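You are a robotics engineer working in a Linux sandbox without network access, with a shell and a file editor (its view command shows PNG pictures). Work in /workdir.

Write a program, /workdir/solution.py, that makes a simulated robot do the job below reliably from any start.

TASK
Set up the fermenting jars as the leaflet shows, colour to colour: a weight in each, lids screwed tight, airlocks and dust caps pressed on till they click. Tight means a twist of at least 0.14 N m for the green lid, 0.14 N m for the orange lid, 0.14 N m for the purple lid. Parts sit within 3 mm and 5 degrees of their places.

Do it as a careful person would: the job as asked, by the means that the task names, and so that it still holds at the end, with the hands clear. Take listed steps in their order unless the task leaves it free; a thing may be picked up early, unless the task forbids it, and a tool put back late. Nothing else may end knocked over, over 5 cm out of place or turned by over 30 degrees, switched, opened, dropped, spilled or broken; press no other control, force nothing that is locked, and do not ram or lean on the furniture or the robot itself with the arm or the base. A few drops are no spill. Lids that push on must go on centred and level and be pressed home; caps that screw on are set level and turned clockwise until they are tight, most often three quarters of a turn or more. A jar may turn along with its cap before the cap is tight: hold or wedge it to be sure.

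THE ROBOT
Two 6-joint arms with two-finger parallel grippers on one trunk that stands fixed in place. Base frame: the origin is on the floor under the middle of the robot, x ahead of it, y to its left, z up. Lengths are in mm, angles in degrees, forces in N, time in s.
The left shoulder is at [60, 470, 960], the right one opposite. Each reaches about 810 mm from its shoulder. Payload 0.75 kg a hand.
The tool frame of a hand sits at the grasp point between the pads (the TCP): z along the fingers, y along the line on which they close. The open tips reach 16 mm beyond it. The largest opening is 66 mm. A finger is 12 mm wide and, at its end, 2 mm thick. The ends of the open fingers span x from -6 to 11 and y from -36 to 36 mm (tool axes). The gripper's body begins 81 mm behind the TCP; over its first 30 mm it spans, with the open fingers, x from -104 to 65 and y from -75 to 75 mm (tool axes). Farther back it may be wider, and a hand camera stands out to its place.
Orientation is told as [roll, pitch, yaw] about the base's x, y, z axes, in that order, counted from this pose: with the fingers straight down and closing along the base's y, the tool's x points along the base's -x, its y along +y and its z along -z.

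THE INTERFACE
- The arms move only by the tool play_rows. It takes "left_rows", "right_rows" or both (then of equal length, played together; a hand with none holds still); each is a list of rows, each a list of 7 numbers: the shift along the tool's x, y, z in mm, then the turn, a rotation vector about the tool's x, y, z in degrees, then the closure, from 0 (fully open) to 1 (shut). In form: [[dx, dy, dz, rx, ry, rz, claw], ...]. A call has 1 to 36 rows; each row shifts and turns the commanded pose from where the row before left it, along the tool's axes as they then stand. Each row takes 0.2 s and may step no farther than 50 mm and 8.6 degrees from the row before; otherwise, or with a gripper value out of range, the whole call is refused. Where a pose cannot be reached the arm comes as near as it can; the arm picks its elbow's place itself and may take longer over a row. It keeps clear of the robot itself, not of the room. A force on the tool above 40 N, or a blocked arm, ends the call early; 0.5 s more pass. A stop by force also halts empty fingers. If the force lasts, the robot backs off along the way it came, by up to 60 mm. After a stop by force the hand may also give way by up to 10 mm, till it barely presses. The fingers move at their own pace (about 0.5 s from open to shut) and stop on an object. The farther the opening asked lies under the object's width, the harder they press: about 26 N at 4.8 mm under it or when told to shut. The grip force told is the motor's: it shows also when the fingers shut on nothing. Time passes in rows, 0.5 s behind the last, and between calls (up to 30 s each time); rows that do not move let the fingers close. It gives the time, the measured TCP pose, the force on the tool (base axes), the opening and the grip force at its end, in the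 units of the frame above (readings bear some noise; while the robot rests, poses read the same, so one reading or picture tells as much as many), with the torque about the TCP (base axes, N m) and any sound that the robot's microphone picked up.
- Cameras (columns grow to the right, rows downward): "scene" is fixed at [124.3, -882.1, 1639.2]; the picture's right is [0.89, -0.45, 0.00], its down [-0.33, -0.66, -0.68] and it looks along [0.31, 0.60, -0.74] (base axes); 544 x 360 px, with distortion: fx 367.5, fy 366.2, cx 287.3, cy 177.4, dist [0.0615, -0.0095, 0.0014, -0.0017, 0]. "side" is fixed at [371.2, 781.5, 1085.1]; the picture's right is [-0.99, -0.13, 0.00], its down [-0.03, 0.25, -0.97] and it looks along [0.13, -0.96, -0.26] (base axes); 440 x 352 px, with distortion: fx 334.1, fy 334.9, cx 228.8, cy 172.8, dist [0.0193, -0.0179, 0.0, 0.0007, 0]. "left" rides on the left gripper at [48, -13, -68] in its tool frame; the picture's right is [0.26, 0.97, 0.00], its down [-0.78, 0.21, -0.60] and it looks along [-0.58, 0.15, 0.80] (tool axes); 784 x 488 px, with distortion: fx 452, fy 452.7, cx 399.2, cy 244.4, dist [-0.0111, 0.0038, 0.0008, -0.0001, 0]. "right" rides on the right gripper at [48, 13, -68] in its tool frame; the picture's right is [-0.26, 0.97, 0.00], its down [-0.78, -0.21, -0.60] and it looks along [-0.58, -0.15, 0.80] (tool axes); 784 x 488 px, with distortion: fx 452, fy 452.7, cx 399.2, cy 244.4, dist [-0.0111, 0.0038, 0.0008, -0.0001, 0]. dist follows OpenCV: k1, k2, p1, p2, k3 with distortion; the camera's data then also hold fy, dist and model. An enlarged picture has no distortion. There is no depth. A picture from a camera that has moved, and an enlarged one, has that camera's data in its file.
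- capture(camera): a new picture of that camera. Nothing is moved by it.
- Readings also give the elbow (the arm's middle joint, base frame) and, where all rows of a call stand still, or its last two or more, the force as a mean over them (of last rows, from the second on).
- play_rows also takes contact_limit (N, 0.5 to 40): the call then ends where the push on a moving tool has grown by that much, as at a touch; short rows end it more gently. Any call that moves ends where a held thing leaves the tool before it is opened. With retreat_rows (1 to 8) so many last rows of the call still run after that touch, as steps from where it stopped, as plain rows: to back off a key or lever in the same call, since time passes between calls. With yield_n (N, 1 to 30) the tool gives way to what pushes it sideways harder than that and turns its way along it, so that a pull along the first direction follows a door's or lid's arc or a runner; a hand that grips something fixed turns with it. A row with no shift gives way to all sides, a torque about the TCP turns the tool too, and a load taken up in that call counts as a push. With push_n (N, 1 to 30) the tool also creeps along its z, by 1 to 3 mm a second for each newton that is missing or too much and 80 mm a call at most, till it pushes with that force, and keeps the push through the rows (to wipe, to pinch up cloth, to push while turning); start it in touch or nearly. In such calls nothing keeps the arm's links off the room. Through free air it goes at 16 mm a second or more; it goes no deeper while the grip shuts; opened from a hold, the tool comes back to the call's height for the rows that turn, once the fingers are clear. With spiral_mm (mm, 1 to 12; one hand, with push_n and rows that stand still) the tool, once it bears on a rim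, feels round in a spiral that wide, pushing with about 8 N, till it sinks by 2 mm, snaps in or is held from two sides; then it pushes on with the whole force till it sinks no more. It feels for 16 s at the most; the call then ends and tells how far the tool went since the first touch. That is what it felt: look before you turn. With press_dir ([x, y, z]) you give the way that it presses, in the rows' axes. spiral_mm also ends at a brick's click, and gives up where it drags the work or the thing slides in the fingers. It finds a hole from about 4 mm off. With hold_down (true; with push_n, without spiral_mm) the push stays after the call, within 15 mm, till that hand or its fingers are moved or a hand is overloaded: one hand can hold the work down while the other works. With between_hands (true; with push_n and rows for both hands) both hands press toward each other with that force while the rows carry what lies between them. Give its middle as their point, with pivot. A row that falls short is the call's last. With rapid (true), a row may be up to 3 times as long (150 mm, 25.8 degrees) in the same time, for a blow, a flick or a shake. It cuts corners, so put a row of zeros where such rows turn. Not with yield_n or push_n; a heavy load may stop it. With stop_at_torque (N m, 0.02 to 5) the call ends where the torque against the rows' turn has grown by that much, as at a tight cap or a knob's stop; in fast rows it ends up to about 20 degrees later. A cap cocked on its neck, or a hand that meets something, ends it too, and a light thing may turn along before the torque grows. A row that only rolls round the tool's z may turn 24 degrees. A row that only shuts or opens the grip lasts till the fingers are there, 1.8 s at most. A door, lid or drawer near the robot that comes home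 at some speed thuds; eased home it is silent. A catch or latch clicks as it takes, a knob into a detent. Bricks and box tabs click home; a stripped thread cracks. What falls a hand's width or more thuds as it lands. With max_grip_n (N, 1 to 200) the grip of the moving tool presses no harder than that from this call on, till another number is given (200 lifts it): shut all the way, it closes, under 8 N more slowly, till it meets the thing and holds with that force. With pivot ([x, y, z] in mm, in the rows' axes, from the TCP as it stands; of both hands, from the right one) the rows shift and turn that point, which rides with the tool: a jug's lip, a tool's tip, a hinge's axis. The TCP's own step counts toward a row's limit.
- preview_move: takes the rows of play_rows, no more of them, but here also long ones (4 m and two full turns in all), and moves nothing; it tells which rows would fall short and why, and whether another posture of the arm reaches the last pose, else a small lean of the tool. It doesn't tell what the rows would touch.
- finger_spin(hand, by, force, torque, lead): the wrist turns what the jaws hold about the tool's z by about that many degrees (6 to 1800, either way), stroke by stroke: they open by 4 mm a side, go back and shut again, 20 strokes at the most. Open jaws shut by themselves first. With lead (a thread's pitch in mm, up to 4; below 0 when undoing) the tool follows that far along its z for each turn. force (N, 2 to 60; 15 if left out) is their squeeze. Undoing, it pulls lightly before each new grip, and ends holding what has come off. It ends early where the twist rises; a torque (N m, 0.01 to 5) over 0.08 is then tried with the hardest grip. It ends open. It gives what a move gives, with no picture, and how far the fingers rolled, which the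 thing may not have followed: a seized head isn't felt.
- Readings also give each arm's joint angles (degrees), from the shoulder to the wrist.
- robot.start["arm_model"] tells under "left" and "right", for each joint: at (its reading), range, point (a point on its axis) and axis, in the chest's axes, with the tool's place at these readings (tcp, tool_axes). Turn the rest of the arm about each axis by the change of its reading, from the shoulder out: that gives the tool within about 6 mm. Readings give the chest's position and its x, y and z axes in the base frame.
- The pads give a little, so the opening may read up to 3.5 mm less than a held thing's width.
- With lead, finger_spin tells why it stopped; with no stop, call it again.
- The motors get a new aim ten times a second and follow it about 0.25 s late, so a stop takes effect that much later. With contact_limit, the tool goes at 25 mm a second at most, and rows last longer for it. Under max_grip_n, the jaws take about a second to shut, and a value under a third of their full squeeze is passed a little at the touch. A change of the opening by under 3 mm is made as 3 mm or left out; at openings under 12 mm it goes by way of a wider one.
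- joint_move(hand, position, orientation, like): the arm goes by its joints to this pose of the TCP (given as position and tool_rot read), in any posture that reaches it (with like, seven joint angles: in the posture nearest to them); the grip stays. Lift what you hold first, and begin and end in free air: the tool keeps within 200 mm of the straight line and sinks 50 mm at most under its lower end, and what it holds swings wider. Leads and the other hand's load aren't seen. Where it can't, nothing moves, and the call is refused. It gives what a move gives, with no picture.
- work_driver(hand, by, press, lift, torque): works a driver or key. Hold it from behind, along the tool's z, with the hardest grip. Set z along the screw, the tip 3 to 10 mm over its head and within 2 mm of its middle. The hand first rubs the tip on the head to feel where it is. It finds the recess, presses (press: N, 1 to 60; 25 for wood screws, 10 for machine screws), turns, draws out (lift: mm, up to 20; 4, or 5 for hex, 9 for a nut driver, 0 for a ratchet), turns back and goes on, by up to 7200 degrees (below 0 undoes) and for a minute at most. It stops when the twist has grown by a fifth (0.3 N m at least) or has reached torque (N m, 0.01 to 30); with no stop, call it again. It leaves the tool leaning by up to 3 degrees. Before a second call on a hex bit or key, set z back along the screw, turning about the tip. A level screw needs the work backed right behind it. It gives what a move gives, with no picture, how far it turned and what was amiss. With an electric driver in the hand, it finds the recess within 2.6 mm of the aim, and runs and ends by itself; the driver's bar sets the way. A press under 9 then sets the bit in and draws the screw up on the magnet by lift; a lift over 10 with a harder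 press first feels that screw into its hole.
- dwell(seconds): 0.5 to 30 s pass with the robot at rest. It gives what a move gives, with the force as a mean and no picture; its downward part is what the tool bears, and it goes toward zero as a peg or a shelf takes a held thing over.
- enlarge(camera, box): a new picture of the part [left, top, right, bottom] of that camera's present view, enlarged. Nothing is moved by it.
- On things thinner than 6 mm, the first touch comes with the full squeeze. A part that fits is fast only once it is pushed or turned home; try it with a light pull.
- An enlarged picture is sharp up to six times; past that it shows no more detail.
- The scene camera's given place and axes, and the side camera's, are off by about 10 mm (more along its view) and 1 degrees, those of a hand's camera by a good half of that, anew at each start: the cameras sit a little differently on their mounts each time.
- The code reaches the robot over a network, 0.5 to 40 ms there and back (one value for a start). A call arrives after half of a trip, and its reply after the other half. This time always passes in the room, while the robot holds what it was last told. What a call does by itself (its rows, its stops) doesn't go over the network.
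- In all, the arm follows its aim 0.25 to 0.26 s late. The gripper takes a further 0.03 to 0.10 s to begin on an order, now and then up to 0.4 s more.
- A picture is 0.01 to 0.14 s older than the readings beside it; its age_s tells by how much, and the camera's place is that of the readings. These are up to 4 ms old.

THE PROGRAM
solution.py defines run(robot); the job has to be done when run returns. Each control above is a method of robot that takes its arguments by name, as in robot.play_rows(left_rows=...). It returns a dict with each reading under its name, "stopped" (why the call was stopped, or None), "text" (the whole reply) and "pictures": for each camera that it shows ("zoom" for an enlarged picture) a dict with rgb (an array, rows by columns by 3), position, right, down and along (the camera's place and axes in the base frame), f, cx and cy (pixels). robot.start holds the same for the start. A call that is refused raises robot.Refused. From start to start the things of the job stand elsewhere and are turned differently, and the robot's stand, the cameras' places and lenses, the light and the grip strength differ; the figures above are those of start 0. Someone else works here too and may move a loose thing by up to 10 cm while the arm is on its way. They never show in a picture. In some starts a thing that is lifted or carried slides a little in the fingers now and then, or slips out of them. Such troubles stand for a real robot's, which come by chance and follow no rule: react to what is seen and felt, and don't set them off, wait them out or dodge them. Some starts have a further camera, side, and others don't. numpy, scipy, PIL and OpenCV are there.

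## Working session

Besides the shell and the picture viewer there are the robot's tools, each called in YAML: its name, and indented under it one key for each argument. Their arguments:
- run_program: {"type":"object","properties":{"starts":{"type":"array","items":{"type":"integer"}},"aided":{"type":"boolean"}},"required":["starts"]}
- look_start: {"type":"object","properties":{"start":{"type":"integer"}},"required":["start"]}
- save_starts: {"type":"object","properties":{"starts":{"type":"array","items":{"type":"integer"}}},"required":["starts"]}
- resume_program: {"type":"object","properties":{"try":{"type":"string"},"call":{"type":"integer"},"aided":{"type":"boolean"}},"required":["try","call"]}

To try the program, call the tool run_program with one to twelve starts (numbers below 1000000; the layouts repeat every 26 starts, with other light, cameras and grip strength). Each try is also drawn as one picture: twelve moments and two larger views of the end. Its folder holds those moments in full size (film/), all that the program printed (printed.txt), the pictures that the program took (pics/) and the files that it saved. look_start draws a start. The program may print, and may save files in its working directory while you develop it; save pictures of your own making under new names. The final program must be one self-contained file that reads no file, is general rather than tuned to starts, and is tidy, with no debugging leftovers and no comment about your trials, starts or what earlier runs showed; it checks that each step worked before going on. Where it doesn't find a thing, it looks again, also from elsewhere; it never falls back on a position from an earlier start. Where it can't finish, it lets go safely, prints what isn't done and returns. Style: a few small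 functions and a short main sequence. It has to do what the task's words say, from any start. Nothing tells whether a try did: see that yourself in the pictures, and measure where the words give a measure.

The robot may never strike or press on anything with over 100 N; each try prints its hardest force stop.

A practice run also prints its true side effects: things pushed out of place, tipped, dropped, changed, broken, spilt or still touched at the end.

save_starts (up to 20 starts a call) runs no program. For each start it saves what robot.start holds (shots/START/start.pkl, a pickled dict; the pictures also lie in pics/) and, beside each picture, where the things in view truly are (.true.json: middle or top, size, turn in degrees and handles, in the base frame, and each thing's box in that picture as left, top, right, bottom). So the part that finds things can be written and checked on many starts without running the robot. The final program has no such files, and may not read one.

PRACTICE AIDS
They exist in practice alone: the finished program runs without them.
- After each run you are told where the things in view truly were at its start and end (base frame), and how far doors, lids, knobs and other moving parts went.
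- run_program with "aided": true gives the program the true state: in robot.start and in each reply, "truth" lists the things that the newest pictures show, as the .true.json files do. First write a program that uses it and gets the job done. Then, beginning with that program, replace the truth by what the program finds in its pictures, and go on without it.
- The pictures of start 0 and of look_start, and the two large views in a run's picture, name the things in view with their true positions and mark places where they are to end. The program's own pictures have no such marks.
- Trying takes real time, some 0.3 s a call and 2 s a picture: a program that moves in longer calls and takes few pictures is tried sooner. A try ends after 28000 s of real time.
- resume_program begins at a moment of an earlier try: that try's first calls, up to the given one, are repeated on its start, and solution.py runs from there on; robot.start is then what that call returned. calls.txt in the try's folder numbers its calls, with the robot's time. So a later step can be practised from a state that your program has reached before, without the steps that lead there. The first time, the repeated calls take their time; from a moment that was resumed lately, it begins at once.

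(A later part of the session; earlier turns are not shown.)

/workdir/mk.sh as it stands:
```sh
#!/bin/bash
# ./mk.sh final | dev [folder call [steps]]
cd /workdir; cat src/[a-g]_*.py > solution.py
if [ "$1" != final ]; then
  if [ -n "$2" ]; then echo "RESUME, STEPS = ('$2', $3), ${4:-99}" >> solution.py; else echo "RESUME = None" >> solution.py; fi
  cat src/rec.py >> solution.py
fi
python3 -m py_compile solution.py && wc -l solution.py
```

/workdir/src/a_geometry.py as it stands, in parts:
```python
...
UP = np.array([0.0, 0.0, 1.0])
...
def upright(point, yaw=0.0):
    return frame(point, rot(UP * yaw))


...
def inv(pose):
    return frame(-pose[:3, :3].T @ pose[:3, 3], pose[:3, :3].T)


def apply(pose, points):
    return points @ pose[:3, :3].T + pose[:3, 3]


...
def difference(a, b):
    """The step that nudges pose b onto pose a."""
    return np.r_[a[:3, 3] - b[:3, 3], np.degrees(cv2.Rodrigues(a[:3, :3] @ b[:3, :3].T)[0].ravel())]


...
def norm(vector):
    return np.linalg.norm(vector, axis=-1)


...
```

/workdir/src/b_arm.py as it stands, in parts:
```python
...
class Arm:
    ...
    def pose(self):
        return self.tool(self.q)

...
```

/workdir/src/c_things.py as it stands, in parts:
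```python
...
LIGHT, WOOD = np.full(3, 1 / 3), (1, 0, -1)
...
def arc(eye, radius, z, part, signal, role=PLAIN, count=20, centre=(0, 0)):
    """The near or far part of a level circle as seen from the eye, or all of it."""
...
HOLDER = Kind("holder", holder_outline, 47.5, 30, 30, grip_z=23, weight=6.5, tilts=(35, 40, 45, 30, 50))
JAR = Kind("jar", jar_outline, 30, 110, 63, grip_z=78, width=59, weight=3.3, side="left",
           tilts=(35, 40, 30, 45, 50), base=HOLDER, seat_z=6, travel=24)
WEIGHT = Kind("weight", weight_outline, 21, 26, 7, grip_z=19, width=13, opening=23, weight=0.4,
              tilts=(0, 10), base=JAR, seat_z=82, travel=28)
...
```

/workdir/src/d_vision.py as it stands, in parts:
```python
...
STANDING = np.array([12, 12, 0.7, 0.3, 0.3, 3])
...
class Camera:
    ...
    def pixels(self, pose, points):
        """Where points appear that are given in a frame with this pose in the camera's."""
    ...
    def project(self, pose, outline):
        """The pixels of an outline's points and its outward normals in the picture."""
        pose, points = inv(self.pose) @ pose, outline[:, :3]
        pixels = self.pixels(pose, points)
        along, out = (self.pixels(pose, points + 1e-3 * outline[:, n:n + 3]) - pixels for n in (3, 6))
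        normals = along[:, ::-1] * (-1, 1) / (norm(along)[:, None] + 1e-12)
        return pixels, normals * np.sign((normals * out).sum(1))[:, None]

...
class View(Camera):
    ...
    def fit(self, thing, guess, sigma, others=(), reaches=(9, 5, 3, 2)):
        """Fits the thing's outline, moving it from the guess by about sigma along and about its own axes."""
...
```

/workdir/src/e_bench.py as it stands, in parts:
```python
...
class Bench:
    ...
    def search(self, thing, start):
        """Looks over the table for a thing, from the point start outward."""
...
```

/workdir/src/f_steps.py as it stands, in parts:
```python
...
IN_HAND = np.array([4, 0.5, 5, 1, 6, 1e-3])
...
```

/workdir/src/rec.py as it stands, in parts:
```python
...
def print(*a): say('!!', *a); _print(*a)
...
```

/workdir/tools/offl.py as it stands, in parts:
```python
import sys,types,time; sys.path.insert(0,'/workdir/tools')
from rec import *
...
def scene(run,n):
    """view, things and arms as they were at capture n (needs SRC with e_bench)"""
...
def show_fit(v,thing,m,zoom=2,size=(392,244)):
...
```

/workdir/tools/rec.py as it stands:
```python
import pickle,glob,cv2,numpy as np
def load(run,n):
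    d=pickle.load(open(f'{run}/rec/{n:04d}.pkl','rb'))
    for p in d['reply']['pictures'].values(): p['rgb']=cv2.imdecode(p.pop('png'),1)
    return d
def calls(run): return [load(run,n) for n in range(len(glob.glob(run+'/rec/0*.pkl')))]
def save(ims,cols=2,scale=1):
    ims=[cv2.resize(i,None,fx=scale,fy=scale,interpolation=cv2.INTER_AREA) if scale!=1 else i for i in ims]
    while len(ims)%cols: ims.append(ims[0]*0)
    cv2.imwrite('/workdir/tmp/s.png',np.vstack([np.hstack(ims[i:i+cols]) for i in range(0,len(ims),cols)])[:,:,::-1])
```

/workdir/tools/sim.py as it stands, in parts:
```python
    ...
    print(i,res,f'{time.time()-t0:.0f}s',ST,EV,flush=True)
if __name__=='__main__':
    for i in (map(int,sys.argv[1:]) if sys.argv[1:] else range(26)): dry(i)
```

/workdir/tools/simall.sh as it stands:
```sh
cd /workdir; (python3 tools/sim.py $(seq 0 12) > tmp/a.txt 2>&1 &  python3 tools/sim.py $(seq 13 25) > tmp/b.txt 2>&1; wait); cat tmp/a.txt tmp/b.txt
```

```bash
cd /workdir && time bash tools/simall.sh | cut -c1-220; ./mk.sh dev
```

```text
0 ok 23s {'calls': 325, 'rows': 2620, 'pics': 72} ['park ww 42', 'park pd 21', 'park od 100', 'holder w16 right']
1 ok 19s {'calls': 330, 'rows': 2502, 'pics': 74} ['park ww 21', 'park ww 20', 'park ww 34', 'park pl 28', 'holder w16 right', 'weight for the green jar by left']
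2 ok 22s {'calls': 308, 'rows': 2479, 'pics': 70} ['park pd 69', 'park od 48', 'holder w16 right']
3 ok 20s {'calls': 322, 'rows': 2541, 'pics': 72} ['park ww 24', 'park ww 32', 'park od 54', 'holder w16 right']
4 ok 15s {'calls': 323, 'rows': 2492, 'pics': 72} ['park ww 125', 'park pl 36', 'park od 67', 'holder w16 right']
5 ok 15s {'calls': 308, 'rows': 2446, 'pics': 70} ['park ww 37', 'park od 108', 'holder w16 right']
6 ok 17s {'calls': 328, 'rows': 2646, 'pics': 72} ['park pl 42', 'park pd 38', 'park od 115', 'holder w33 right']
7 ok 17s {'calls': 322, 'rows': 2651, 'pics': 72} ['park ww 17', 'park ww 40', 'park od 120', 'holder w16 right']
8 ok 25s {'calls': 322, 'rows': 2632, 'pics': 72} ['park ww 6', 'park pl 36', 'park od 176', 'holder w16 right']
9 ok 24s {'calls': 303, 'rows': 2463, 'pics': 68} ['park pl 60', 'holder w16 right', 'weight for the green jar by left']
10 ok 21s {'calls': 303, 'rows': 2456, 'pics': 68} ['park ww 44', 'holder w16 right', 'weight for the green jar by left']
11 ok 25s {'calls': 324, 'rows': 2574, 'pics': 72} ['park ww 93', 'park pd 55', 'park od 90', 'holder w16 right']
12 ok 22s {'calls': 287, 'rows': 2365, 'pics': 66} ['holder w16 right', 'weight for the green jar by left']
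13 ok 21s {'calls': 323, 'rows': 2446, 'pics': 72} ['park ww 30', 'park pl 37', 'park od 86', 'holder w16 right']
14 ok 19s {'calls': 309, 'rows': 2415, 'pics': 70} ['park ww 25', 'park pl 72', 'holder w33 right', 'weight for the green jar by left']
15 ok 22s {'calls': 327, 'rows': 2643, 'pics': 72} ['park ww 40', 'park od 57', 'park gd 36', 'holder w16 right']
16 ok 23s {'calls': 334, 'rows': 2678, 'pics': 74} ['park ww 21', 'park ww 17', 'park pd 72', 'park od 24', 'holder w33 right']
17 ok 14s {'calls': 328, 'rows': 2580, 'pics': 72} ['park ww 17', 'park pd 25', 'park gd 16', 'holder w16 right']
18 ok 14s {'calls': 321, 'rows': 2492, 'pics': 72} ['park ww 15', 'park ww 42', 'park pl 77', 'holder w16 right', 'weight for the green jar by left']
19 ok 16s {'calls': 312, 'rows': 2523, 'pics': 70} ['park ww 85', 'park od 32', 'holder w16 right']
20 ok 17s {'calls': 318, 'rows': 2473, 'pics': 72} ['park ww 38', 'park ww 17', 'park pl 96', 'holder w16 right', 'weight for the green jar by left']
21 ok 21s {'calls': 309, 'rows': 2493, 'pics': 70} ['park pd 50', 'park od 133', 'holder w16 right']
22 ok 25s {'calls': 328, 'rows': 2575, 'pics': 72} ['park ww 12', 'park pd 12', 'park od 127', 'holder w16 right']
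23 ok 21s {'calls': 312, 'rows': 2485, 'pics': 70} ['park ww 66', 'park pl 66', 'holder w16 right']
24 ok 23s {'calls': 323, 'rows': 2504, 'pics': 73} ['park ww 21', 'park ww 31', 'park pd 118', 'park od 28', 'holder w16 right']
25 ok 25s {'calls': 343, 'rows': 2597, 'pics': 76} ['park ww 19', 'park ww 20', 'park ww 30', 'park od 32', 'park gd 18', 'holder w16 right']
1376 solution.py
real	4m26.143s
user	7m56.110s
sys	0m1.845s
```

run_program:
  starts: [12,1,6,21,33,50]
  aided: true

```text
start 12: the program ran to its end; ended at 967 s after 469 calls; force stops 0; side effects: none; picture: runs/021_start12/film.png
truly, at the start (base frame, mm): jar holder middle [587.0, -74.0, 755.0], turned -89.0 degrees; cabbage jar middle [548.0, 317.0, 795.0], turned -97.0 degrees; pickle weight middle [474.0, 34.0, 753.0], turned -112.0 degrees; carrot jar middle [684.0, 148.0, 795.0], turned -73.0 degrees; pickle weight middle [467.0, -37.0, 753.0], turned -90.0 degrees; beetroot jar middle [563.0, 155.0, 795.0], turned -99.0 degrees; pickle weight middle [496.0, -106.0, 753.0], turned -105.0 degrees; green lid middle [484.0, -400.0, 754.0], turned -87.0 degrees; green airlock middle [739.0, -333.0, 782.0], turned -98.0 degrees; green dust cap middle [382.0, 179.0, 749.0], turned -117.0 degrees; orange lid middle [630.0, -310.0, 754.0], turned -71.0 degrees; orange airlock middle [730.0, -397.0, 782.0], turned -98.0 degrees; orange dust cap middle [489.0, 163.0, 749.0], turned -86.0 degrees; purple lid middle [523.0, -281.0, 754.0], turned -62.0 degrees; purple airlock middle [748.0, -268.0, 782.0], turned -98.0 degrees; purple dust cap middle [458.0, 222.0, 749.0], turned -76.0 degrees
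truly, at the end (base frame, mm): jar holder middle [373.0, -80.0, 755.0], turned -91.0 degrees; cabbage jar middle [376.0, 16.0, 801.0], turned 75.0 degrees; pickle weight middle [370.0, -176.0, 841.0], turned -143.0 degrees; carrot jar middle [373.0, -81.0, 801.0], turned -153.0 degrees; pickle weight middle [374.0, -81.0, 841.0], turned 105.0 degrees; beetroot jar middle [370.0, -174.0, 801.0], turned -84.0 degrees; pickle weight middle [378.0, 16.0, 841.0], turned -173.0 degrees; green lid middle [376.0, 16.0, 857.0], turned 55.0 degrees; green airlock middle [739.0, -333.0, 782.0], turned -98.0 degrees; green dust cap middle [382.0, 179.0, 749.0], turned -117.0 degrees; orange lid middle [373.0, -81.0, 857.0], turned 83.0 degrees; orange airlock middle [730.0, -397.0, 782.0], turned -98.0 degrees; orange dust cap middle [489.0, 163.0, 749.0], turned -86.0 degrees; purple lid middle [370.0, -174.0, 857.0], turned 166.0 degrees; purple airlock middle [748.0, -268.0, 782.0], turned -98.0 degrees; purple dust cap middle [458.0, 222.0, 749.0], turned -76.0 degrees
fit_one: the orange jar isn't seated
fit_one: the weight for the orange jar can't be seen in its place
fit_one: the weight for the orange jar can't be seen in its place
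fit_one: the weight for the orange jar can't be seen in its place
fit_one: the purple jar can't be seen in its place
fit_one: the purple jar can't be seen in its place
fit_one: the purple lid isn't seated
fit_one: the purple lid isn't seated
Not done: purple lid, green airlock, orange airlock, purple airlock, purple dust cap, orange dust cap, green dust cap, holder back in its place

start 1: the program crashed; ended at 489 s after 248 calls; force stops 0; side effects: none; picture: runs/021_start1/film.png
truly, at the start (base frame, mm): jar holder middle [600.0, -42.0, 755.0], turned -104.0 degrees; cabbage jar middle [565.0, 274.0, 795.0], turned -106.0 degrees; pickle weight middle [441.0, 40.0, 753.0], turned -57.0 degrees; carrot jar middle [689.0, 214.0, 795.0], turned -75.0 degrees; pickle weight middle [440.0, -68.0, 753.0], turned -90.0 degrees; beetroot jar middle [540.0, 164.0, 795.0], turned -84.0 degrees; pickle weight middle [428.0, -139.0, 753.0], turned -97.0 degrees; green lid middle [461.0, -374.0, 754.0], turned -113.0 degrees; green airlock middle [691.0, -379.0, 782.0], turned -125.0 degrees; green dust cap middle [354.0, 280.0, 749.0], turned -67.0 degrees; orange lid middle [549.0, -294.0, 754.0], turned -93.0 degrees; orange airlock middle [654.0, -432.0, 782.0], turned -125.0 degrees; orange dust cap middle [434.0, 145.0, 749.0], turned -118.0 degrees; purple lid middle [414.0, -260.0, 754.0], turned -121.0 degrees; purple airlock middle [729.0, -326.0, 782.0], turned -125.0 degrees; purple dust cap middle [346.0, 130.0, 749.0], turned -96.0 degrees
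truly, at the end (base frame, mm): jar holder middle [369.0, -77.0, 755.0], turned -91.0 degrees; cabbage jar middle [371.0, 18.0, 801.0], turned -151.0 degrees; pickle weight middle [369.0, -172.0, 841.0], turned -60.0 degrees; carrot jar middle [369.0, -77.0, 801.0], turned -144.0 degrees; pickle weight middle [370.0, -77.0, 841.0], turned 175.0 degrees; beetroot jar middle [367.0, -172.0, 801.0], turned -147.0 degrees; pickle weight middle [372.0, 20.0, 841.0], turned 157.0 degrees; green lid middle [371.0, 18.0, 863.0], turned -88.0 degrees; green airlock middle [691.0, -379.0, 782.0], turned -125.0 degrees; green dust cap middle [354.0, 280.0, 749.0], turned -67.0 degrees; orange lid middle [549.0, -294.0, 754.0], turned -93.0 degrees; orange airlock middle [654.0, -432.0, 782.0], turned -125.0 degrees; orange dust cap middle [434.0, 145.0, 749.0], turned -118.0 degrees; purple lid middle [420.0, -290.0, 754.0], turned -125.0 degrees; purple airlock middle [729.0, -326.0, 782.0], turned -125.0 degrees; purple dust cap middle [346.0, 130.0, 749.0], turned -96.0 degrees
Traceback (most recent call last):
  File "solution.py", line 1364, in run
    if RESUME is None: return _run(Recorder(robot))
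                              ~~~~^^^^^^^^^^^^^^^^^
  File "solution.py", line 1261, in run
    attempt(bench, fit_one, part.kind)
    ~~~~~~~^^^^^^^^^^^^^^^^^^^^^^^^^^^
  File "solution.py", line 1357, in attempt
    return _attempt(bench, step, *a)
  File "solution.py", line 1246, in attempt
    return step(bench, *arguments)
  File "solution.py", line 1195, in fit_one
    screw(bench, part)
    ~~~~~^^^^^^^^^^^^^
  File "solution.py", line 1115, in screw
    grasp(bench, arm, lid, arm.tool(unwound(lid.at)), unwound(lid.at))
    ~~~~~^^^^^^^^^^^^^^^^^^^^^^^^^^^^^^^^^^^^^^^^^^^^^^^^^^^^^^^^^^^^^
  File "solution.py", line 1025, in grasp
    bench.go(arm, arm.joints(before, roll, reach=603))
    ~~~~~~~~^^^^^^^^^^^^^^^^^^^^^^^^^^^^^^^^^^^^^^^^^^
  File "solution.py", line 835, in go
    for height in np.arange(min(arm.pose[2, 3], arm.tool(goal)[2, 3]), 1120, 25):
                                                ~~~~~~~~^^^^^^
  File "solution.py", line 142, in tool
    return nudged(self.shoulder, errors[6:12]) @ self.chain(q + errors[:6])[-1]
                                                            ~~^~~~~~~~~~~~
TypeError: unsupported operand type(s) for +: 'NoneType' and 'float'

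start 6: the program ran to its end; ended at 743 s after 375 calls; force stops 0; side effects: none; picture: runs/021_start6/film.png
truly, at the start (base frame, mm): jar holder middle [631.0, -133.0, 755.0], turned -75.0 degrees; cabbage jar middle [683.0, 229.0, 795.0], turned -107.0 degrees; pickle weight middle [476.0, -60.0, 753.0], turned -81.0 degrees; carrot jar middle [572.0, 193.0, 795.0], turned -74.0 degrees; pickle weight middle [466.0, -154.0, 753.0], turned -88.0 degrees; beetroot jar middle [669.0, 103.0, 795.0], turned -71.0 degrees; pickle weight middle [469.0, -261.0, 753.0], turned -88.0 degrees; green lid middle [384.0, -423.0, 754.0], turned -88.0 degrees; green airlock middle [762.0, -439.0, 782.0], turned -111.0 degrees; green dust cap middle [350.0, 170.0, 749.0], turned -71.0 degrees; orange lid middle [564.0, -375.0, 754.0], turned -110.0 degrees; orange airlock middle [739.0, -500.0, 782.0], turned -111.0 degrees; orange dust cap middle [364.0, 4.0, 749.0], turned -94.0 degrees; purple lid middle [348.0, -249.0, 754.0], turned -70.0 degrees; purple airlock middle [785.0, -378.0, 782.0], turned -111.0 degrees; purple dust cap middle [392.0, 73.0, 749.0], turned -120.0 degrees
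truly, at the end (base frame, mm): jar holder middle [363.0, -79.0, 755.0], turned -91.0 degrees; cabbage jar middle [364.0, 15.0, 801.0], turned 166.0 degrees; pickle weight middle [362.0, -174.0, 841.0], turned -80.0 degrees; carrot jar middle [363.0, -80.0, 801.0], turned -115.0 degrees; pickle weight middle [361.0, -82.0, 841.0], turned -123.0 degrees; beetroot jar middle [362.0, -175.0, 801.0], turned -126.0 degrees; pickle weight middle [363.0, 13.0, 841.0], turned -89.0 degrees; green lid middle [364.0, 15.0, 857.0], turned 149.0 degrees; green airlock middle [762.0, -439.0, 782.0], turned -111.0 degrees; green dust cap middle [350.0, 170.0, 749.0], turned -71.0 degrees; orange lid middle [363.0, -80.0, 857.0], turned 81.0 degrees; orange airlock middle [739.0, -500.0, 782.0], turned -111.0 degrees; orange dust cap middle [456.0, 66.0, 749.0], turned -83.0 degrees; purple lid middle [353.0, -295.0, 754.0], turned -76.0 degrees; purple airlock middle [785.0, -378.0, 782.0], turned -111.0 degrees; purple dust cap middle [396.0, 107.0, 749.0], turned -117.0 degrees
fit_one: the green jar can't be seen in its place
fit_one: the purple jar can't be seen in its place
fit_one: the purple jar can't be seen in its place
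fit_one: the purple jar can't be seen in its place
fit_one: the purple jar can't be seen in its place
Not done: purple lid, green airlock, orange airlock, purple airlock, purple dust cap, orange dust cap, green dust cap, holder back in its place

start 21: the program ran to its end; ended at 406 s after 203 calls; force stops 0; side effects: none; picture: runs/021_start21/film.png
truly, at the start (base frame, mm): jar holder middle [600.0, -125.0, 755.0], turned -99.0 degrees; cabbage jar middle [565.0, 181.0, 795.0], turned -67.0 degrees; pickle weight middle [468.0, -42.0, 753.0], turned -75.0 degrees; carrot jar middle [677.0, 172.0, 795.0], turned -82.0 degrees; pickle weight middle [460.0, -117.0, 753.0], turned -71.0 degrees; beetroot jar middle [602.0, 77.0, 795.0], turned -88.0 degrees; pickle weight middle [462.0, -229.0, 753.0], turned -83.0 degrees; green lid middle [573.0, -513.0, 754.0], turned -72.0 degrees; green airlock middle [741.0, -347.0, 782.0], turned -88.0 degrees; green dust cap middle [463.0, 243.0, 749.0], turned -99.0 degrees; orange lid middle [575.0, -385.0, 754.0], turned -75.0 degrees; orange airlock middle [743.0, -412.0, 782.0], turned -88.0 degrees; orange dust cap middle [380.0, -57.0, 749.0], turned -65.0 degrees; purple lid middle [413.0, -364.0, 754.0], turned -56.0 degrees; purple airlock middle [739.0, -282.0, 782.0], turned -88.0 degrees; purple dust cap middle [383.0, 60.0, 749.0], turned -63.0 degrees
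truly, at the end (base frame, mm): jar holder middle [365.0, -76.0, 755.0], turned -91.0 degrees; cabbage jar middle [366.0, 20.0, 801.0], turned -94.0 degrees; pickle weight middle [468.0, -42.0, 753.0], turned -75.0 degrees; carrot jar middle [364.0, -75.0, 801.0], turned -64.0 degrees; pickle weight middle [460.0, -117.0, 753.0], turned -71.0 degrees; beetroot jar middle [363.0, -170.0, 801.0], turned -161.0 degrees; pickle weight middle [365.0, 17.0, 841.0], turned -56.0 degrees; green lid middle [573.0, -513.0, 754.0], turned -72.0 degrees; green airlock middle [741.0, -347.0, 782.0], turned -88.0 degrees; green dust cap middle [463.0, 243.0, 749.0], turned -99.0 degrees; orange lid middle [575.0, -385.0, 754.0], turned -75.0 degrees; orange airlock middle [743.0, -412.0, 782.0], turned -88.0 degrees; orange dust cap middle [479.0, 32.0, 749.0], turned -53.0 degrees; purple lid middle [413.0, -364.0, 754.0], turned -56.0 degrees; purple airlock middle [739.0, -282.0, 782.0], turned -88.0 degrees; purple dust cap middle [379.0, 113.0, 749.0], turned -59.0 degrees
fit_one: the purple jar isn't seated
fit_one: there is no way to take the orange jar
fit_one: the weight for the green jar can't be seen in its place
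fit_one: the weight for the green jar can't be seen in its place
fit_one: the weight for the green jar can't be seen in its place
fit_one: the weight for the green jar can't be seen in its place
Not done: weight for the green jar, weight for the orange jar, weight for the purple jar, green lid, orange lid, purple lid, green airlock, orange airlock, purple airlock, purple dust cap, orange dust cap, green dust cap, holder back in its place

start 33: the program ran to its end; ended at 199 s after 106 calls; force stops 0; side effects: fj weight cabbage is still touched; picture: runs/021_start33/film.png
truly, at the start (base frame, mm): jar holder middle [570.0, -121.0, 755.0], turned -96.0 degrees; cabbage jar middle [583.0, 239.0, 795.0], turned -97.0 degrees; pickle weight middle [445.0, -23.0, 753.0], turned -122.0 degrees; carrot jar middle [603.0, 157.0, 795.0], turned -87.0 degrees; pickle weight middle [421.0, -137.0, 753.0], turned -104.0 degrees; beetroot jar middle [563.0, 78.0, 795.0], turned -90.0 degrees; pickle weight middle [446.0, -244.0, 753.0], turned -61.0 degrees; green lid middle [401.0, -453.0, 754.0], turned -83.0 degrees; green airlock middle [773.0, -323.0, 782.0], turned -73.0 degrees; green dust cap middle [403.0, 201.0, 749.0], turned -79.0 degrees; orange lid middle [630.0, -355.0, 754.0], turned -94.0 degrees; orange airlock middle [792.0, -385.0, 782.0], turned -73.0 degrees; orange dust cap middle [379.0, -14.0, 749.0], turned -94.0 degrees; purple lid middle [405.0, -352.0, 754.0], turned -67.0 degrees; purple airlock middle [754.0, -261.0, 782.0], turned -73.0 degrees; purple dust cap middle [432.0, 110.0, 749.0], turned -71.0 degrees
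truly, at the end (base frame, mm): jar holder middle [570.0, -121.0, 755.0], turned -96.0 degrees; cabbage jar middle [583.0, 239.0, 795.0], turned -97.0 degrees; pickle weight middle [335.0, -448.0, 982.0], turned -166.0 degrees; carrot jar middle [603.0, 157.0, 795.0], turned -87.0 degrees; pickle weight middle [462.0, -125.0, 753.0], turned -107.0 degrees; beetroot jar middle [563.0, 78.0, 795.0], turned -90.0 degrees; pickle weight middle [446.0, -244.0, 753.0], turned -61.0 degrees; green lid middle [401.0, -453.0, 754.0], turned -83.0 degrees; green airlock middle [773.0, -323.0, 782.0], turned -73.0 degrees; green dust cap middle [403.0, 201.0, 749.0], turned -79.0 degrees; orange lid middle [630.0, -355.0, 754.0], turned -94.0 degrees; orange airlock middle [792.0, -385.0, 782.0], turned -73.0 degrees; orange dust cap middle [379.0, -14.0, 749.0], turned -94.0 degrees; purple lid middle [405.0, -352.0, 754.0], turned -67.0 degrees; purple airlock middle [754.0, -261.0, 782.0], turned -73.0 degrees; purple dust cap middle [432.0, 110.0, 749.0], turned -71.0 degrees
clear_work_place: the right arm can't take a straight way
clear_work_place: the right arm can't take a straight way
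Not done: purple jar, orange jar, green jar, weight for the green jar, weight for the orange jar, weight for the purple jar, green lid, orange lid, purple lid, green airlock, orange airlock, purple airlock, purple dust cap, orange dust cap, green dust cap, holder back in its place

start 50: the program ran to its end; ended at 1338 s after 703 calls; force stops 0; side effects: none; picture: runs/021_start50/film.png
truly, at the start (base frame, mm): jar holder middle [561.0, -150.0, 755.0], turned -88.0 degrees; cabbage jar middle [585.0, 229.0, 795.0], turned -117.0 degrees; pickle weight middle [441.0, -80.0, 753.0], turned -91.0 degrees; carrot jar middle [690.0, 146.0, 795.0], turned -83.0 degrees; pickle weight middle [433.0, -155.0, 753.0], turned -74.0 degrees; beetroot jar middle [600.0, 105.0, 795.0], turned -64.0 degrees; pickle weight middle [465.0, -283.0, 753.0], turned -89.0 degrees; green lid middle [446.0, -487.0, 754.0], turned -91.0 degrees; green airlock middle [703.0, -324.0, 782.0], turned -62.0 degrees; green dust cap middle [379.0, 122.0, 749.0], turned -79.0 degrees; orange lid middle [568.0, -408.0, 754.0], turned -67.0 degrees; orange airlock middle [734.0, -381.0, 782.0], turned -62.0 degrees; orange dust cap middle [455.0, 38.0, 749.0], turned -95.0 degrees; purple lid middle [468.0, -402.0, 754.0], turned -89.0 degrees; purple airlock middle [672.0, -267.0, 782.0], turned -62.0 degrees; purple dust cap middle [341.0, -1.0, 749.0], turned -68.0 degrees
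truly, at the end (base frame, mm): jar holder middle [369.0, -81.0, 755.0], turned -91.0 degrees; cabbage jar middle [369.0, 13.0, 801.0], turned 8.0 degrees; pickle weight middle [370.0, -80.0, 841.0], turned 0.0 degrees; carrot jar middle [369.0, -82.0, 801.0], turned 18.0 degrees; pickle weight middle [365.0, -178.0, 841.0], turned 141.0 degrees; beetroot jar middle [366.0, -177.0, 801.0], turned -142.0 degrees; pickle weight middle [367.0, 12.0, 841.0], turned 99.0 degrees; green lid middle [369.0, 13.0, 857.0], turned -58.0 degrees; green airlock middle [369.0, 13.0, 894.0], turned -20.0 degrees; green dust cap middle [379.0, 122.0, 749.0], turned -79.0 degrees; orange lid middle [369.0, -82.0, 857.0], turned -19.0 degrees; orange airlock middle [369.0, -82.0, 893.0], turned -16.0 degrees; orange dust cap middle [481.0, 50.0, 749.0], turned -92.0 degrees; purple lid middle [366.0, -177.0, 857.0], turned 97.0 degrees; purple airlock middle [366.0, -177.0, 893.0], turned -30.0 degrees; purple dust cap middle [302.0, 110.0, 749.0], turned -65.0 degrees
clear_work_place: the right arm can't take a straight way
fit_one: the weight for the green jar can't be seen in its place
fit_one: the weight for the green jar isn't seated
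fit_one: the weight for the green jar isn't seated
fit_one: the orange lid doesn't go in
fit_one: the left arm was stopped: out of reach
fit_one: the left arm was stopped: out of reach
fit_one: the left arm was stopped: out of reach
fit_one: the left arm was stopped: out of reach
Not done: purple dust cap, orange dust cap, green dust cap, holder back in its place
```

```bash
cd /workdir; tail -qn1 runs/021_*/log.txt | cut -c1-100; cat > tools/see.py <<'EOF'
# table of all looks: quality and error by kind
import sys,re,glob,numpy as np,collections
T=collections.defaultdict(list)
for f in sorted(glob.glob(f'runs/{sys.argv[1]}*/log.txt')):
    st=f.split('/')[1].split('start')[1]; step=''
    for l in open(f):
        if l.startswith('=='): step=l.split()[2] if 'fit_one' in l else l.split()[1][:5]
        m=re.match(r' #(\d+) (SEE|HELD) (.*?) q([\d.]+) ',l)
        if m:
            name=m[3]; kind='weight' if name.startswith('weight') else name.split()[-1]
            at=re.search(r'at\[(.*?)\]',l); z=float(at[1].split()[2]) if at else 0
            e=re.search(r'ERR\[(.*?)\]',l); e=np.array(e[1].split(),float) if e else np.zeros(3)
            place='held' if m[2]=='HELD' else 'table' if z<743 or (kind=='airlock' and z<750) else 'fitted'
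            T[kind,place,step if place=='fitted' else ''].append((st,int(m[1]),name.split()[-2][0] if kind in('jar','lid','airlock') else name[0],float(m[4]),e))
for k,v in T.items():
    q=np.array([x[3] for x in v]); e=np.array([x[4] for x in v]); ok=q>.7
    print(k,len(v),f'q med {np.median(q):.2f}','rms',np.sqrt((e[ok]**2).mean(0)).round(1) if ok.any() else '','| BAD:',' '.join(f'{x[0]}#{x[1]}{x[2]}:{x[3]:.2f}'+(f'/{np.linalg.norm(x[4]):.0f}mm' if np.linalg.norm(x[4])>2.5 else '') for x in v if x[3]<.78 or np.linalg.norm(x[4])>2.5))
EOF
python3 tools/see.py 021
```

```text
end real837 cpu69
end real1600 cpu87
end real700 cpu67
end real407 cpu59
end real2104 cpu106
end real1146 cpu80
('weight', 'table', '') 25 q med 1.00 rms [0.8 0.9 0.9] | BAD: 12#38w:0.00/54mm 12#40w:0.00/54mm 12#198w:0.71/4mm 21#158w:0.74
('weight', 'held', '') 27 q med 0.76 rms [1.3 1.  2.5] | BAD: 1#57w:0.94/3mm 1#176w:0.45 1#195w:0.52/4mm 1#215w:0.73 12#47w:0.57 12#141w:0.60 12#164w:0.60/6mm 12#204w:0.57/4mm 21#163w:0.50 33#43w:0.76/4mm 33#67w:0.76/4mm 33#101w:0.77/3mm 33#105w:0.48/3mm 50#43w:0.85/3mm 50#47w:0.81/3mm 50#195w:0.48 50#232w:0.79/6mm 50#252w:0.64 6#168w:0.50 6#195w:0.44 6#215w:0.81/4mm
('lid', 'table', '') 12 q med 1.00 rms [0.9 0.5 0.5] | BAD: 
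('lid', 'held', '') 15 q med 0.97 rms [0.5 0.3 0.4] | BAD: 
('holder', 'table', '') 26 q med 1.00 rms [0.6 0.6 0.5] | BAD: 
('jar', 'table', '') 16 q med 0.95 rms [1.  0.8 0.5] | BAD: 21#113o:0.18/75mm
('jar', 'held', '') 15 q med 0.93 rms [0.6 0.5 0.8] | BAD: 
('jar', 'fitted', 'jar') 17 q med 0.91 rms [0.8 0.9 0.6] | BAD: 1#164g:0.75
('jar', 'fitted', 'weight') 29 q med 0.66 rms [0.7 0.6 0.7] | BAD: 1#167g:0.61 1#186o:0.59 1#188o:0.74 1#206p:0.31/4mm 1#208p:0.73 12#132g:0.63 12#155o:0.62 12#194p:0.62/3mm 12#196p:0.75 21#154g:0.63 21#156g:0.75 50#186g:0.61 50#188g:0.70 50#223o:0.60 50#225o:0.74 50#243p:0.39 50#245p:0.76 6#151g:0.53 6#153g:0.66 6#155g:0.58 6#159g:0.61 6#161g:0.76 6#185o:0.60 6#187o:0.74 6#206p:0.66/3mm
('weight', 'fitted', 'weight') 44 q med 0.59 rms [0.8 0.5 1.6] | BAD: 1#184w:0.75/3mm 1#202w:0.62/4mm 1#222w:0.72 12#151w:0.33/5mm 12#171w:0.70/8mm 12#173w:0.38/8mm 12#175w:0.47/8mm 12#178w:0.55/8mm 12#180w:0.45/8mm 12#182w:0.42/8mm 12#185w:0.56/8mm 12#187w:0.41/8mm 12#189w:0.25/8mm 21#172w:0.69 21#174w:0.70 21#176w:0.35 21#180w:0.31 21#182w:0.67 21#184w:0.38 21#188w:0.49 21#190w:0.70 21#192w:0.42 21#196w:0.33 21#198w:0.67 21#200w:0.34 50#203w:0.36/6mm 50#205w:0.67/6mm 50#207w:0.57/6mm 50#211w:0.56/6mm 50#213w:0.77 50#217w:0.72 50#221w:0.76 50#239w:0.38/5mm 50#241w:0.70/3mm 6#179w:0.21 6#181w:0.47 6#183w:0.77
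('jar', 'fitted', 'lid') 36 q med 0.65 rms [1.2 1.2 1. ] | BAD: 1#224g:0.68 1#226g:0.72 12#213g:0.37 12#215g:0.74 12#275o:0.17 12#277o:0.75/3mm 12#337p:0.44 12#339p:0.70 12#341p:0.55 12#345p:0.61 12#347p:0.69 12#349p:0.64 12#353p:0.56 12#355p:0.71 50#261g:0.71 50#341o:0.25 50#343o:0.75/3mm 50#460o:0.17/4mm 50#462o:0.75/3mm 50#541p:0.65 50#543p:0.74 6#224g:0.76 6#278o:0.25 6#280o:0.75/3mm 6#344p:0.63 6#346p:0.61 6#348p:0.67 6#352p:0.63 6#354p:0.66 6#356p:0.63 6#360p:0.65 6#362p:0.64 6#364p:0.65 6#368p:0.65 6#370p:0.64 6#372p:0.65
('lid', 'fitted', 'lid') 9 q med 0.98 rms [0.9 0.4 0.4] | BAD: 
('cap', 'table', '') 6 q med 0.98 rms [0.2 0.4 0.7] | BAD: 
('cap', 'held', '') 6 q med 1.00 rms [0.3 0.6 0.4] | BAD: 
('lid', 'fitted', 'airlock') 3 q med 0.95 rms [0.4 0.1 0.3] | BAD: 
('airlock', 'table', '') 3 q med 0.87 rms [0.5 0.6 1.7] | BAD: 
('airlock', 'held', '') 3 q med 0.87 rms [0.7 0.4 0.5] | BAD: 
('airlock', 'fitted', 'airlock') 3 q med 0.83 rms [0.5 0.6 1.5] | BAD: 
('airlock', 'fitted', 'dust') 5 q med 0.88 rms [0.5 0.6 0.4] | BAD: 50#697p:0.69
```

```bash
cd /workdir && cat > tools/fits.py <<'EOF'
# python3 tools/fits.py 021 12#141 1#167 ... : draws the fit of the thing named in the log at these captures
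import sys; sys.path.insert(0,'/workdir/tools')
from offl import *
import re
def case(prefix,key):
    st,n=key.split('#'); run=f'runs/{prefix}_start{st}'
    l=next(l for l in open(run+'/log.txt') if re.match(rf' #{n} (SEE|HELD)',l)); m=re.match(r' #(\d+) (SEE|HELD) (.*?) q([\d.]+) ',l)
    b,arm,v=scene(run,int(n)); t=next(t for t in [b.holder]+b.parts if str(t)==m[3])
    return b,arm,v,t,m[2]
def truth_pose(v,t):
    food={'green':'cabbage','orange':'carrot','purple':'beetroot'}
    name={HOLDER:'jar holder',WEIGHT:'pickle weight',JAR:f'{food.get(t.colour)} jar'}.get(t.kind,str(t))
    c=[x for x in v.truth or [] if x['name']==name]
    if not c: return None
    x=min(c,key=lambda x:norm(np.array(x['centre'])-t.at)); return inv(v.G)@upright(np.array(x['centre'])-UP*t.kind.height/2,x['yaw'])
if __name__=='__main__':
    ims=[]
    for key in sys.argv[2:]:
        full=key.endswith('f'); b,arm,v,t,how=case(sys.argv[1],key.rstrip('f'))
        m=v.fit(t,t.pose,IN_HAND,reaches=(12,8,5,3,2)) if how=='HELD' else v.fit(t,t.pose,STANDING,b.known)
        im=cv2.resize(v.raw,(392,244),interpolation=cv2.INTER_AREA) if full else show_fit(v,t,m); cv2.putText(im,key,(300,14),0,0.45,(255,255,0),1); ims.append(im)
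    save(ims,4)
EOF
rm -f tmp/s.png; python3 tools/fits.py 021 1#176 12#164 50#232 6#195 1#167 1#206 6#151 50#223 12#275 6#344 12#337 12#213 12#151 21#172 21#176 50#203
```

```text
(no output)
```

View /workdir/tmp/s.png

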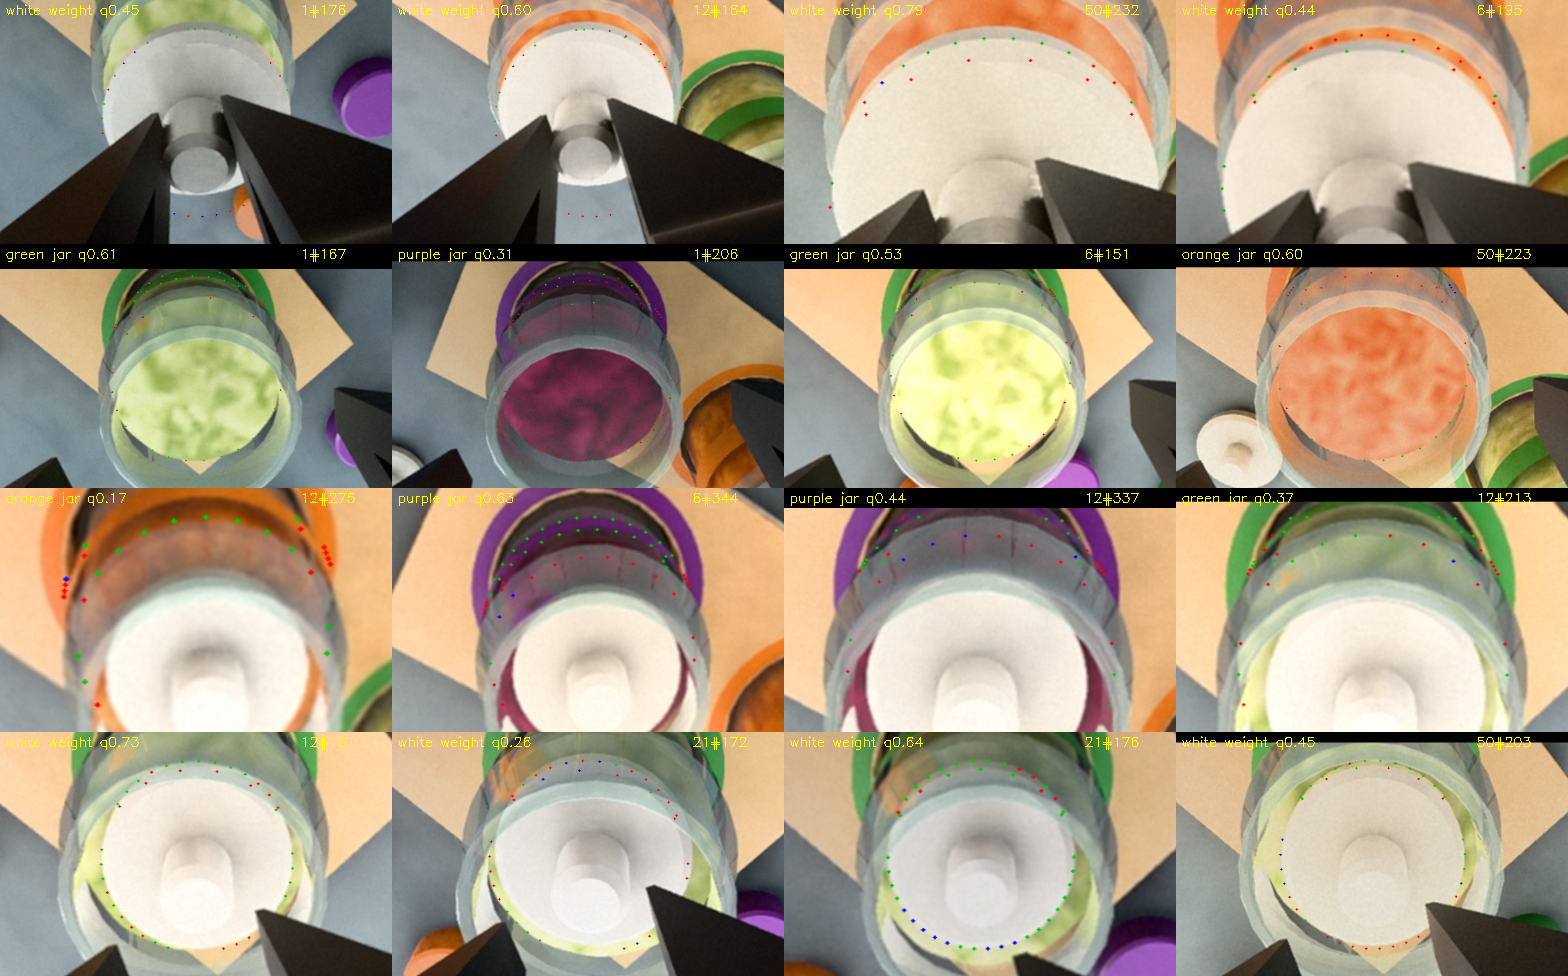

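```bash
cd /workdir && cat > tmp/w.py <<'EOF'
import sys; sys.path.insert(0,'/workdir/tools')
from fits import *
ims=[]
for key in '1#167 1#206 50#223 6#344 12#151 21#172'.split():
    b,arm,v,t,how=case('021',key); jar=t if t.kind is JAR else t.target
    P=truth_pose(v,jar); print(key,P[:3,3]-jar.at)
    # rectify at the rim's plane
    g=np.mgrid[-36:36:520j,-36:36:520j].transpose(1,2,0); eye=v.pose[:3,3]-P[:3,3]; az=np.degrees(np.arctan2(eye[1],eye[0]))
    pts=apply(upright(P[:3,3],az),np.dstack([-g[...,0],-g[...,1],np.full(g.shape[:2],110.)]))
    im=cv2.remap(v.raw,np.float32(v.pixels(inv(v.pose),pts)),None,cv2.INTER_CUBIC)
    for r in (22,24,26,28,30):
        for a in range(0,360,30): cv2.circle(im,(int(260+r*519/72*np.cos(np.radians(a))),int(260+r*519/72*np.sin(np.radians(a)))),1,(255,0,0),-1)
    ims.append(im)
save(ims,3)
EOF
rm -f tmp/s.png; python3 tmp/w.py
```

```text
1#167 [-0.03 -0.53  0.91]
1#206 [ 3.71 -1.88  0.9 ]
50#223 [-0.72 -0.88  0.38]
6#344 [-0.6  -1.02  0.38]
12#151 [-0.11 -0.4  -0.52]
21#172 [-0.21 -0.35 -0.31]
```

View /workdir/tmp/s.png

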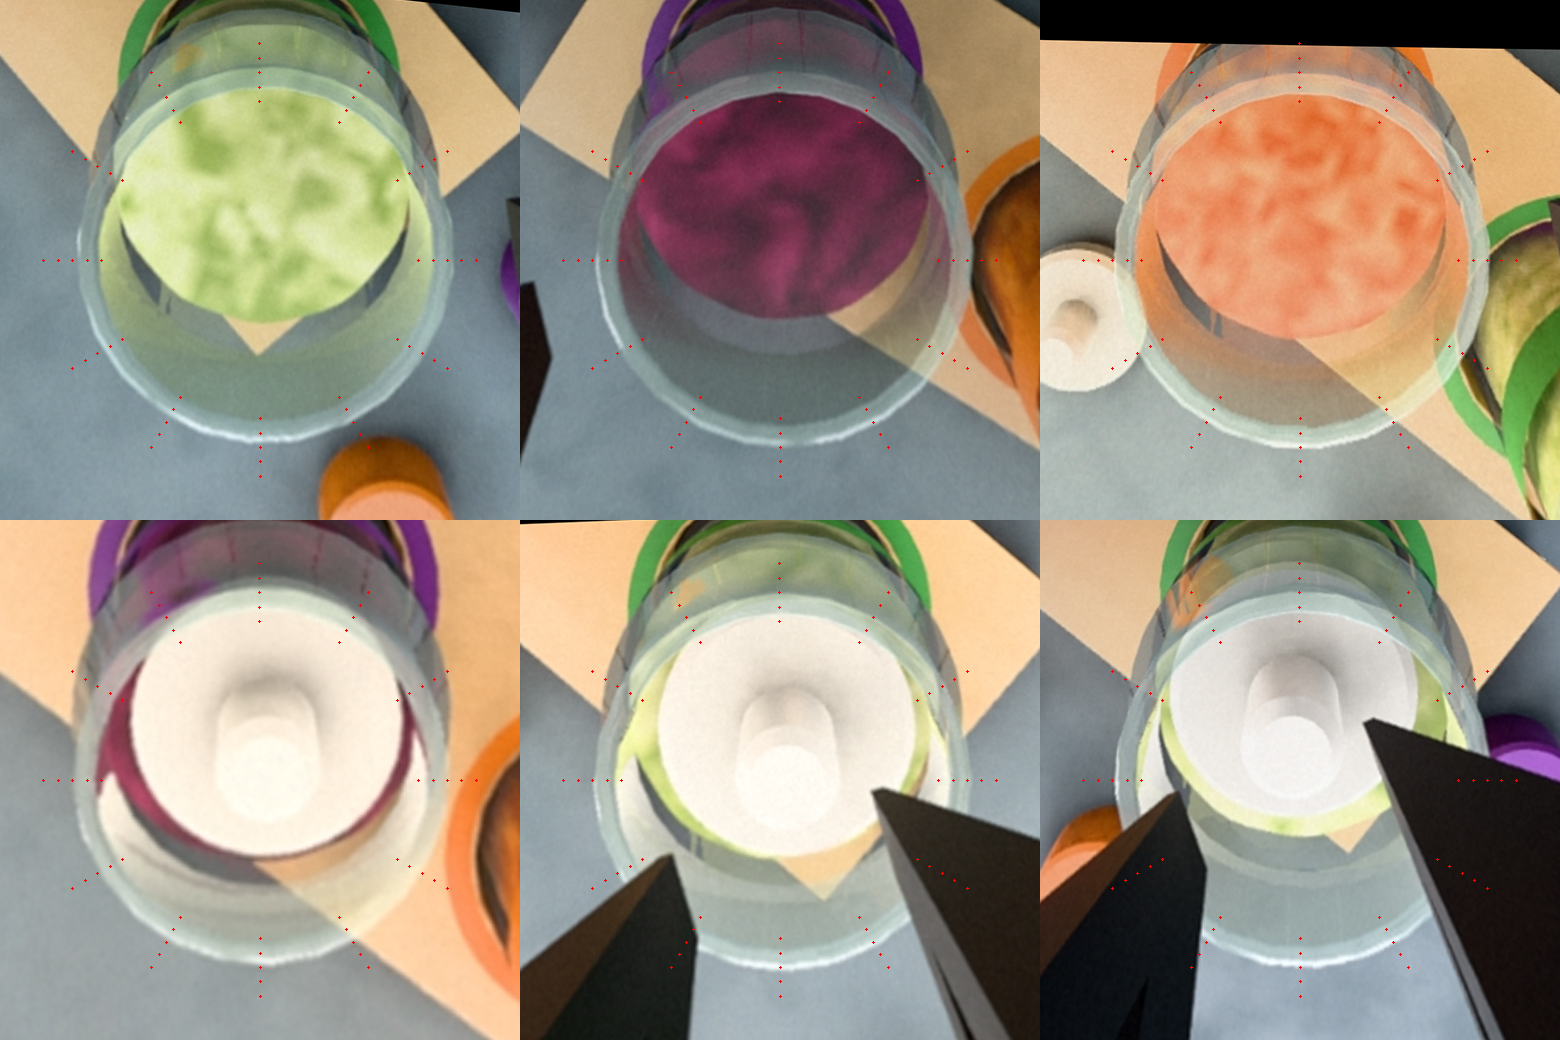

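```bash
cd /workdir && cat > tmp/w.py <<'EOF'
import sys; sys.path.insert(0,'/workdir/tools')
from fits import *
ims=[]
for key in '33#43 50#43 12#47 1#38 21#158 12#141'.split():
    b,arm,v,t,how=case('021',key)
    P=truth_pose(v,t); m=v.fit(t,t.pose,IN_HAND if how=='HELD' else STANDING); print(key,how,P[:3,3]-t.at,difference(m.pose,t.pose),m.quality,t.local[:3,3])
    P=t.pose if how=='HELD' else m.pose
    z=3; im=cv2.resize(v.raw,None,fx=z,fy=z,interpolation=cv2.INTER_CUBIC); eye=apply(inv(P),v.pose[:3,3])
    for r,h,col in ((21,0,(255,0,0)),(21,7,(0,0,255)),(7,26,(255,0,0)),(7,7,(0,0,255))):
        for p in v.project(P,arc(eye,r,h,'all',LIGHT,count=12))[0]: cv2.circle(im,tuple(np.int32((p+.5)*z*16-8)),25,col,-1,cv2.LINE_AA,4)
    c=v.pixels(inv(v.pose)@P,UP*9)*z; r=norm(v.pose[:3,3]-P[:3,3]); k=r/452/z*520/56
    ims.append(cv2.warpAffine(im,np.array([[k,0,260-c[0]*k],[0,k,260-c[1]*k]]),(520,520)))
save(ims,3)
EOF
rm -f tmp/s.png; python3 tmp/w.py
```

```text
33#43 HELD [-0.48  0.41 -0.71] [-0.22  0.3   1.3   2.3  -2.22 -0.  ] 1.0 [-1.74  0.   27.51]
50#43 HELD [-0.13 -0.1  -1.13] [ 1.03  0.71 -2.63  7.07 -8.84 -0.02] 0.9047619047619048 [-1.55  0.   28.38]
12#47 HELD [-0.27 -0.63 -1.13] [ 0.62  0.26 -0.05  0.95 -1.61 -0.01] 0.4782608695652174 [12.65  0.   24.83]
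1#38 SEE [-0.02  0.11  0.1 ] [-0.42  0.06  0.92  0.18 -0.24  0.01] 0.9230769230769231 [ 427.68 -138.21  739.9 ]
21#158 SEE [-0.45  0.39  0.08] [ 1.11  0.98 -0.16  0.06  0.11  0.  ] 0.7407407407407407 [ 464.11 -229.04  739.92]
12#141 HELD [-0.37  0.41 -0.7 ] [  1.22   1.52   4.64  17.02 -11.1    0.05] 0.55 [-0.09  0.   28.9 ]
```

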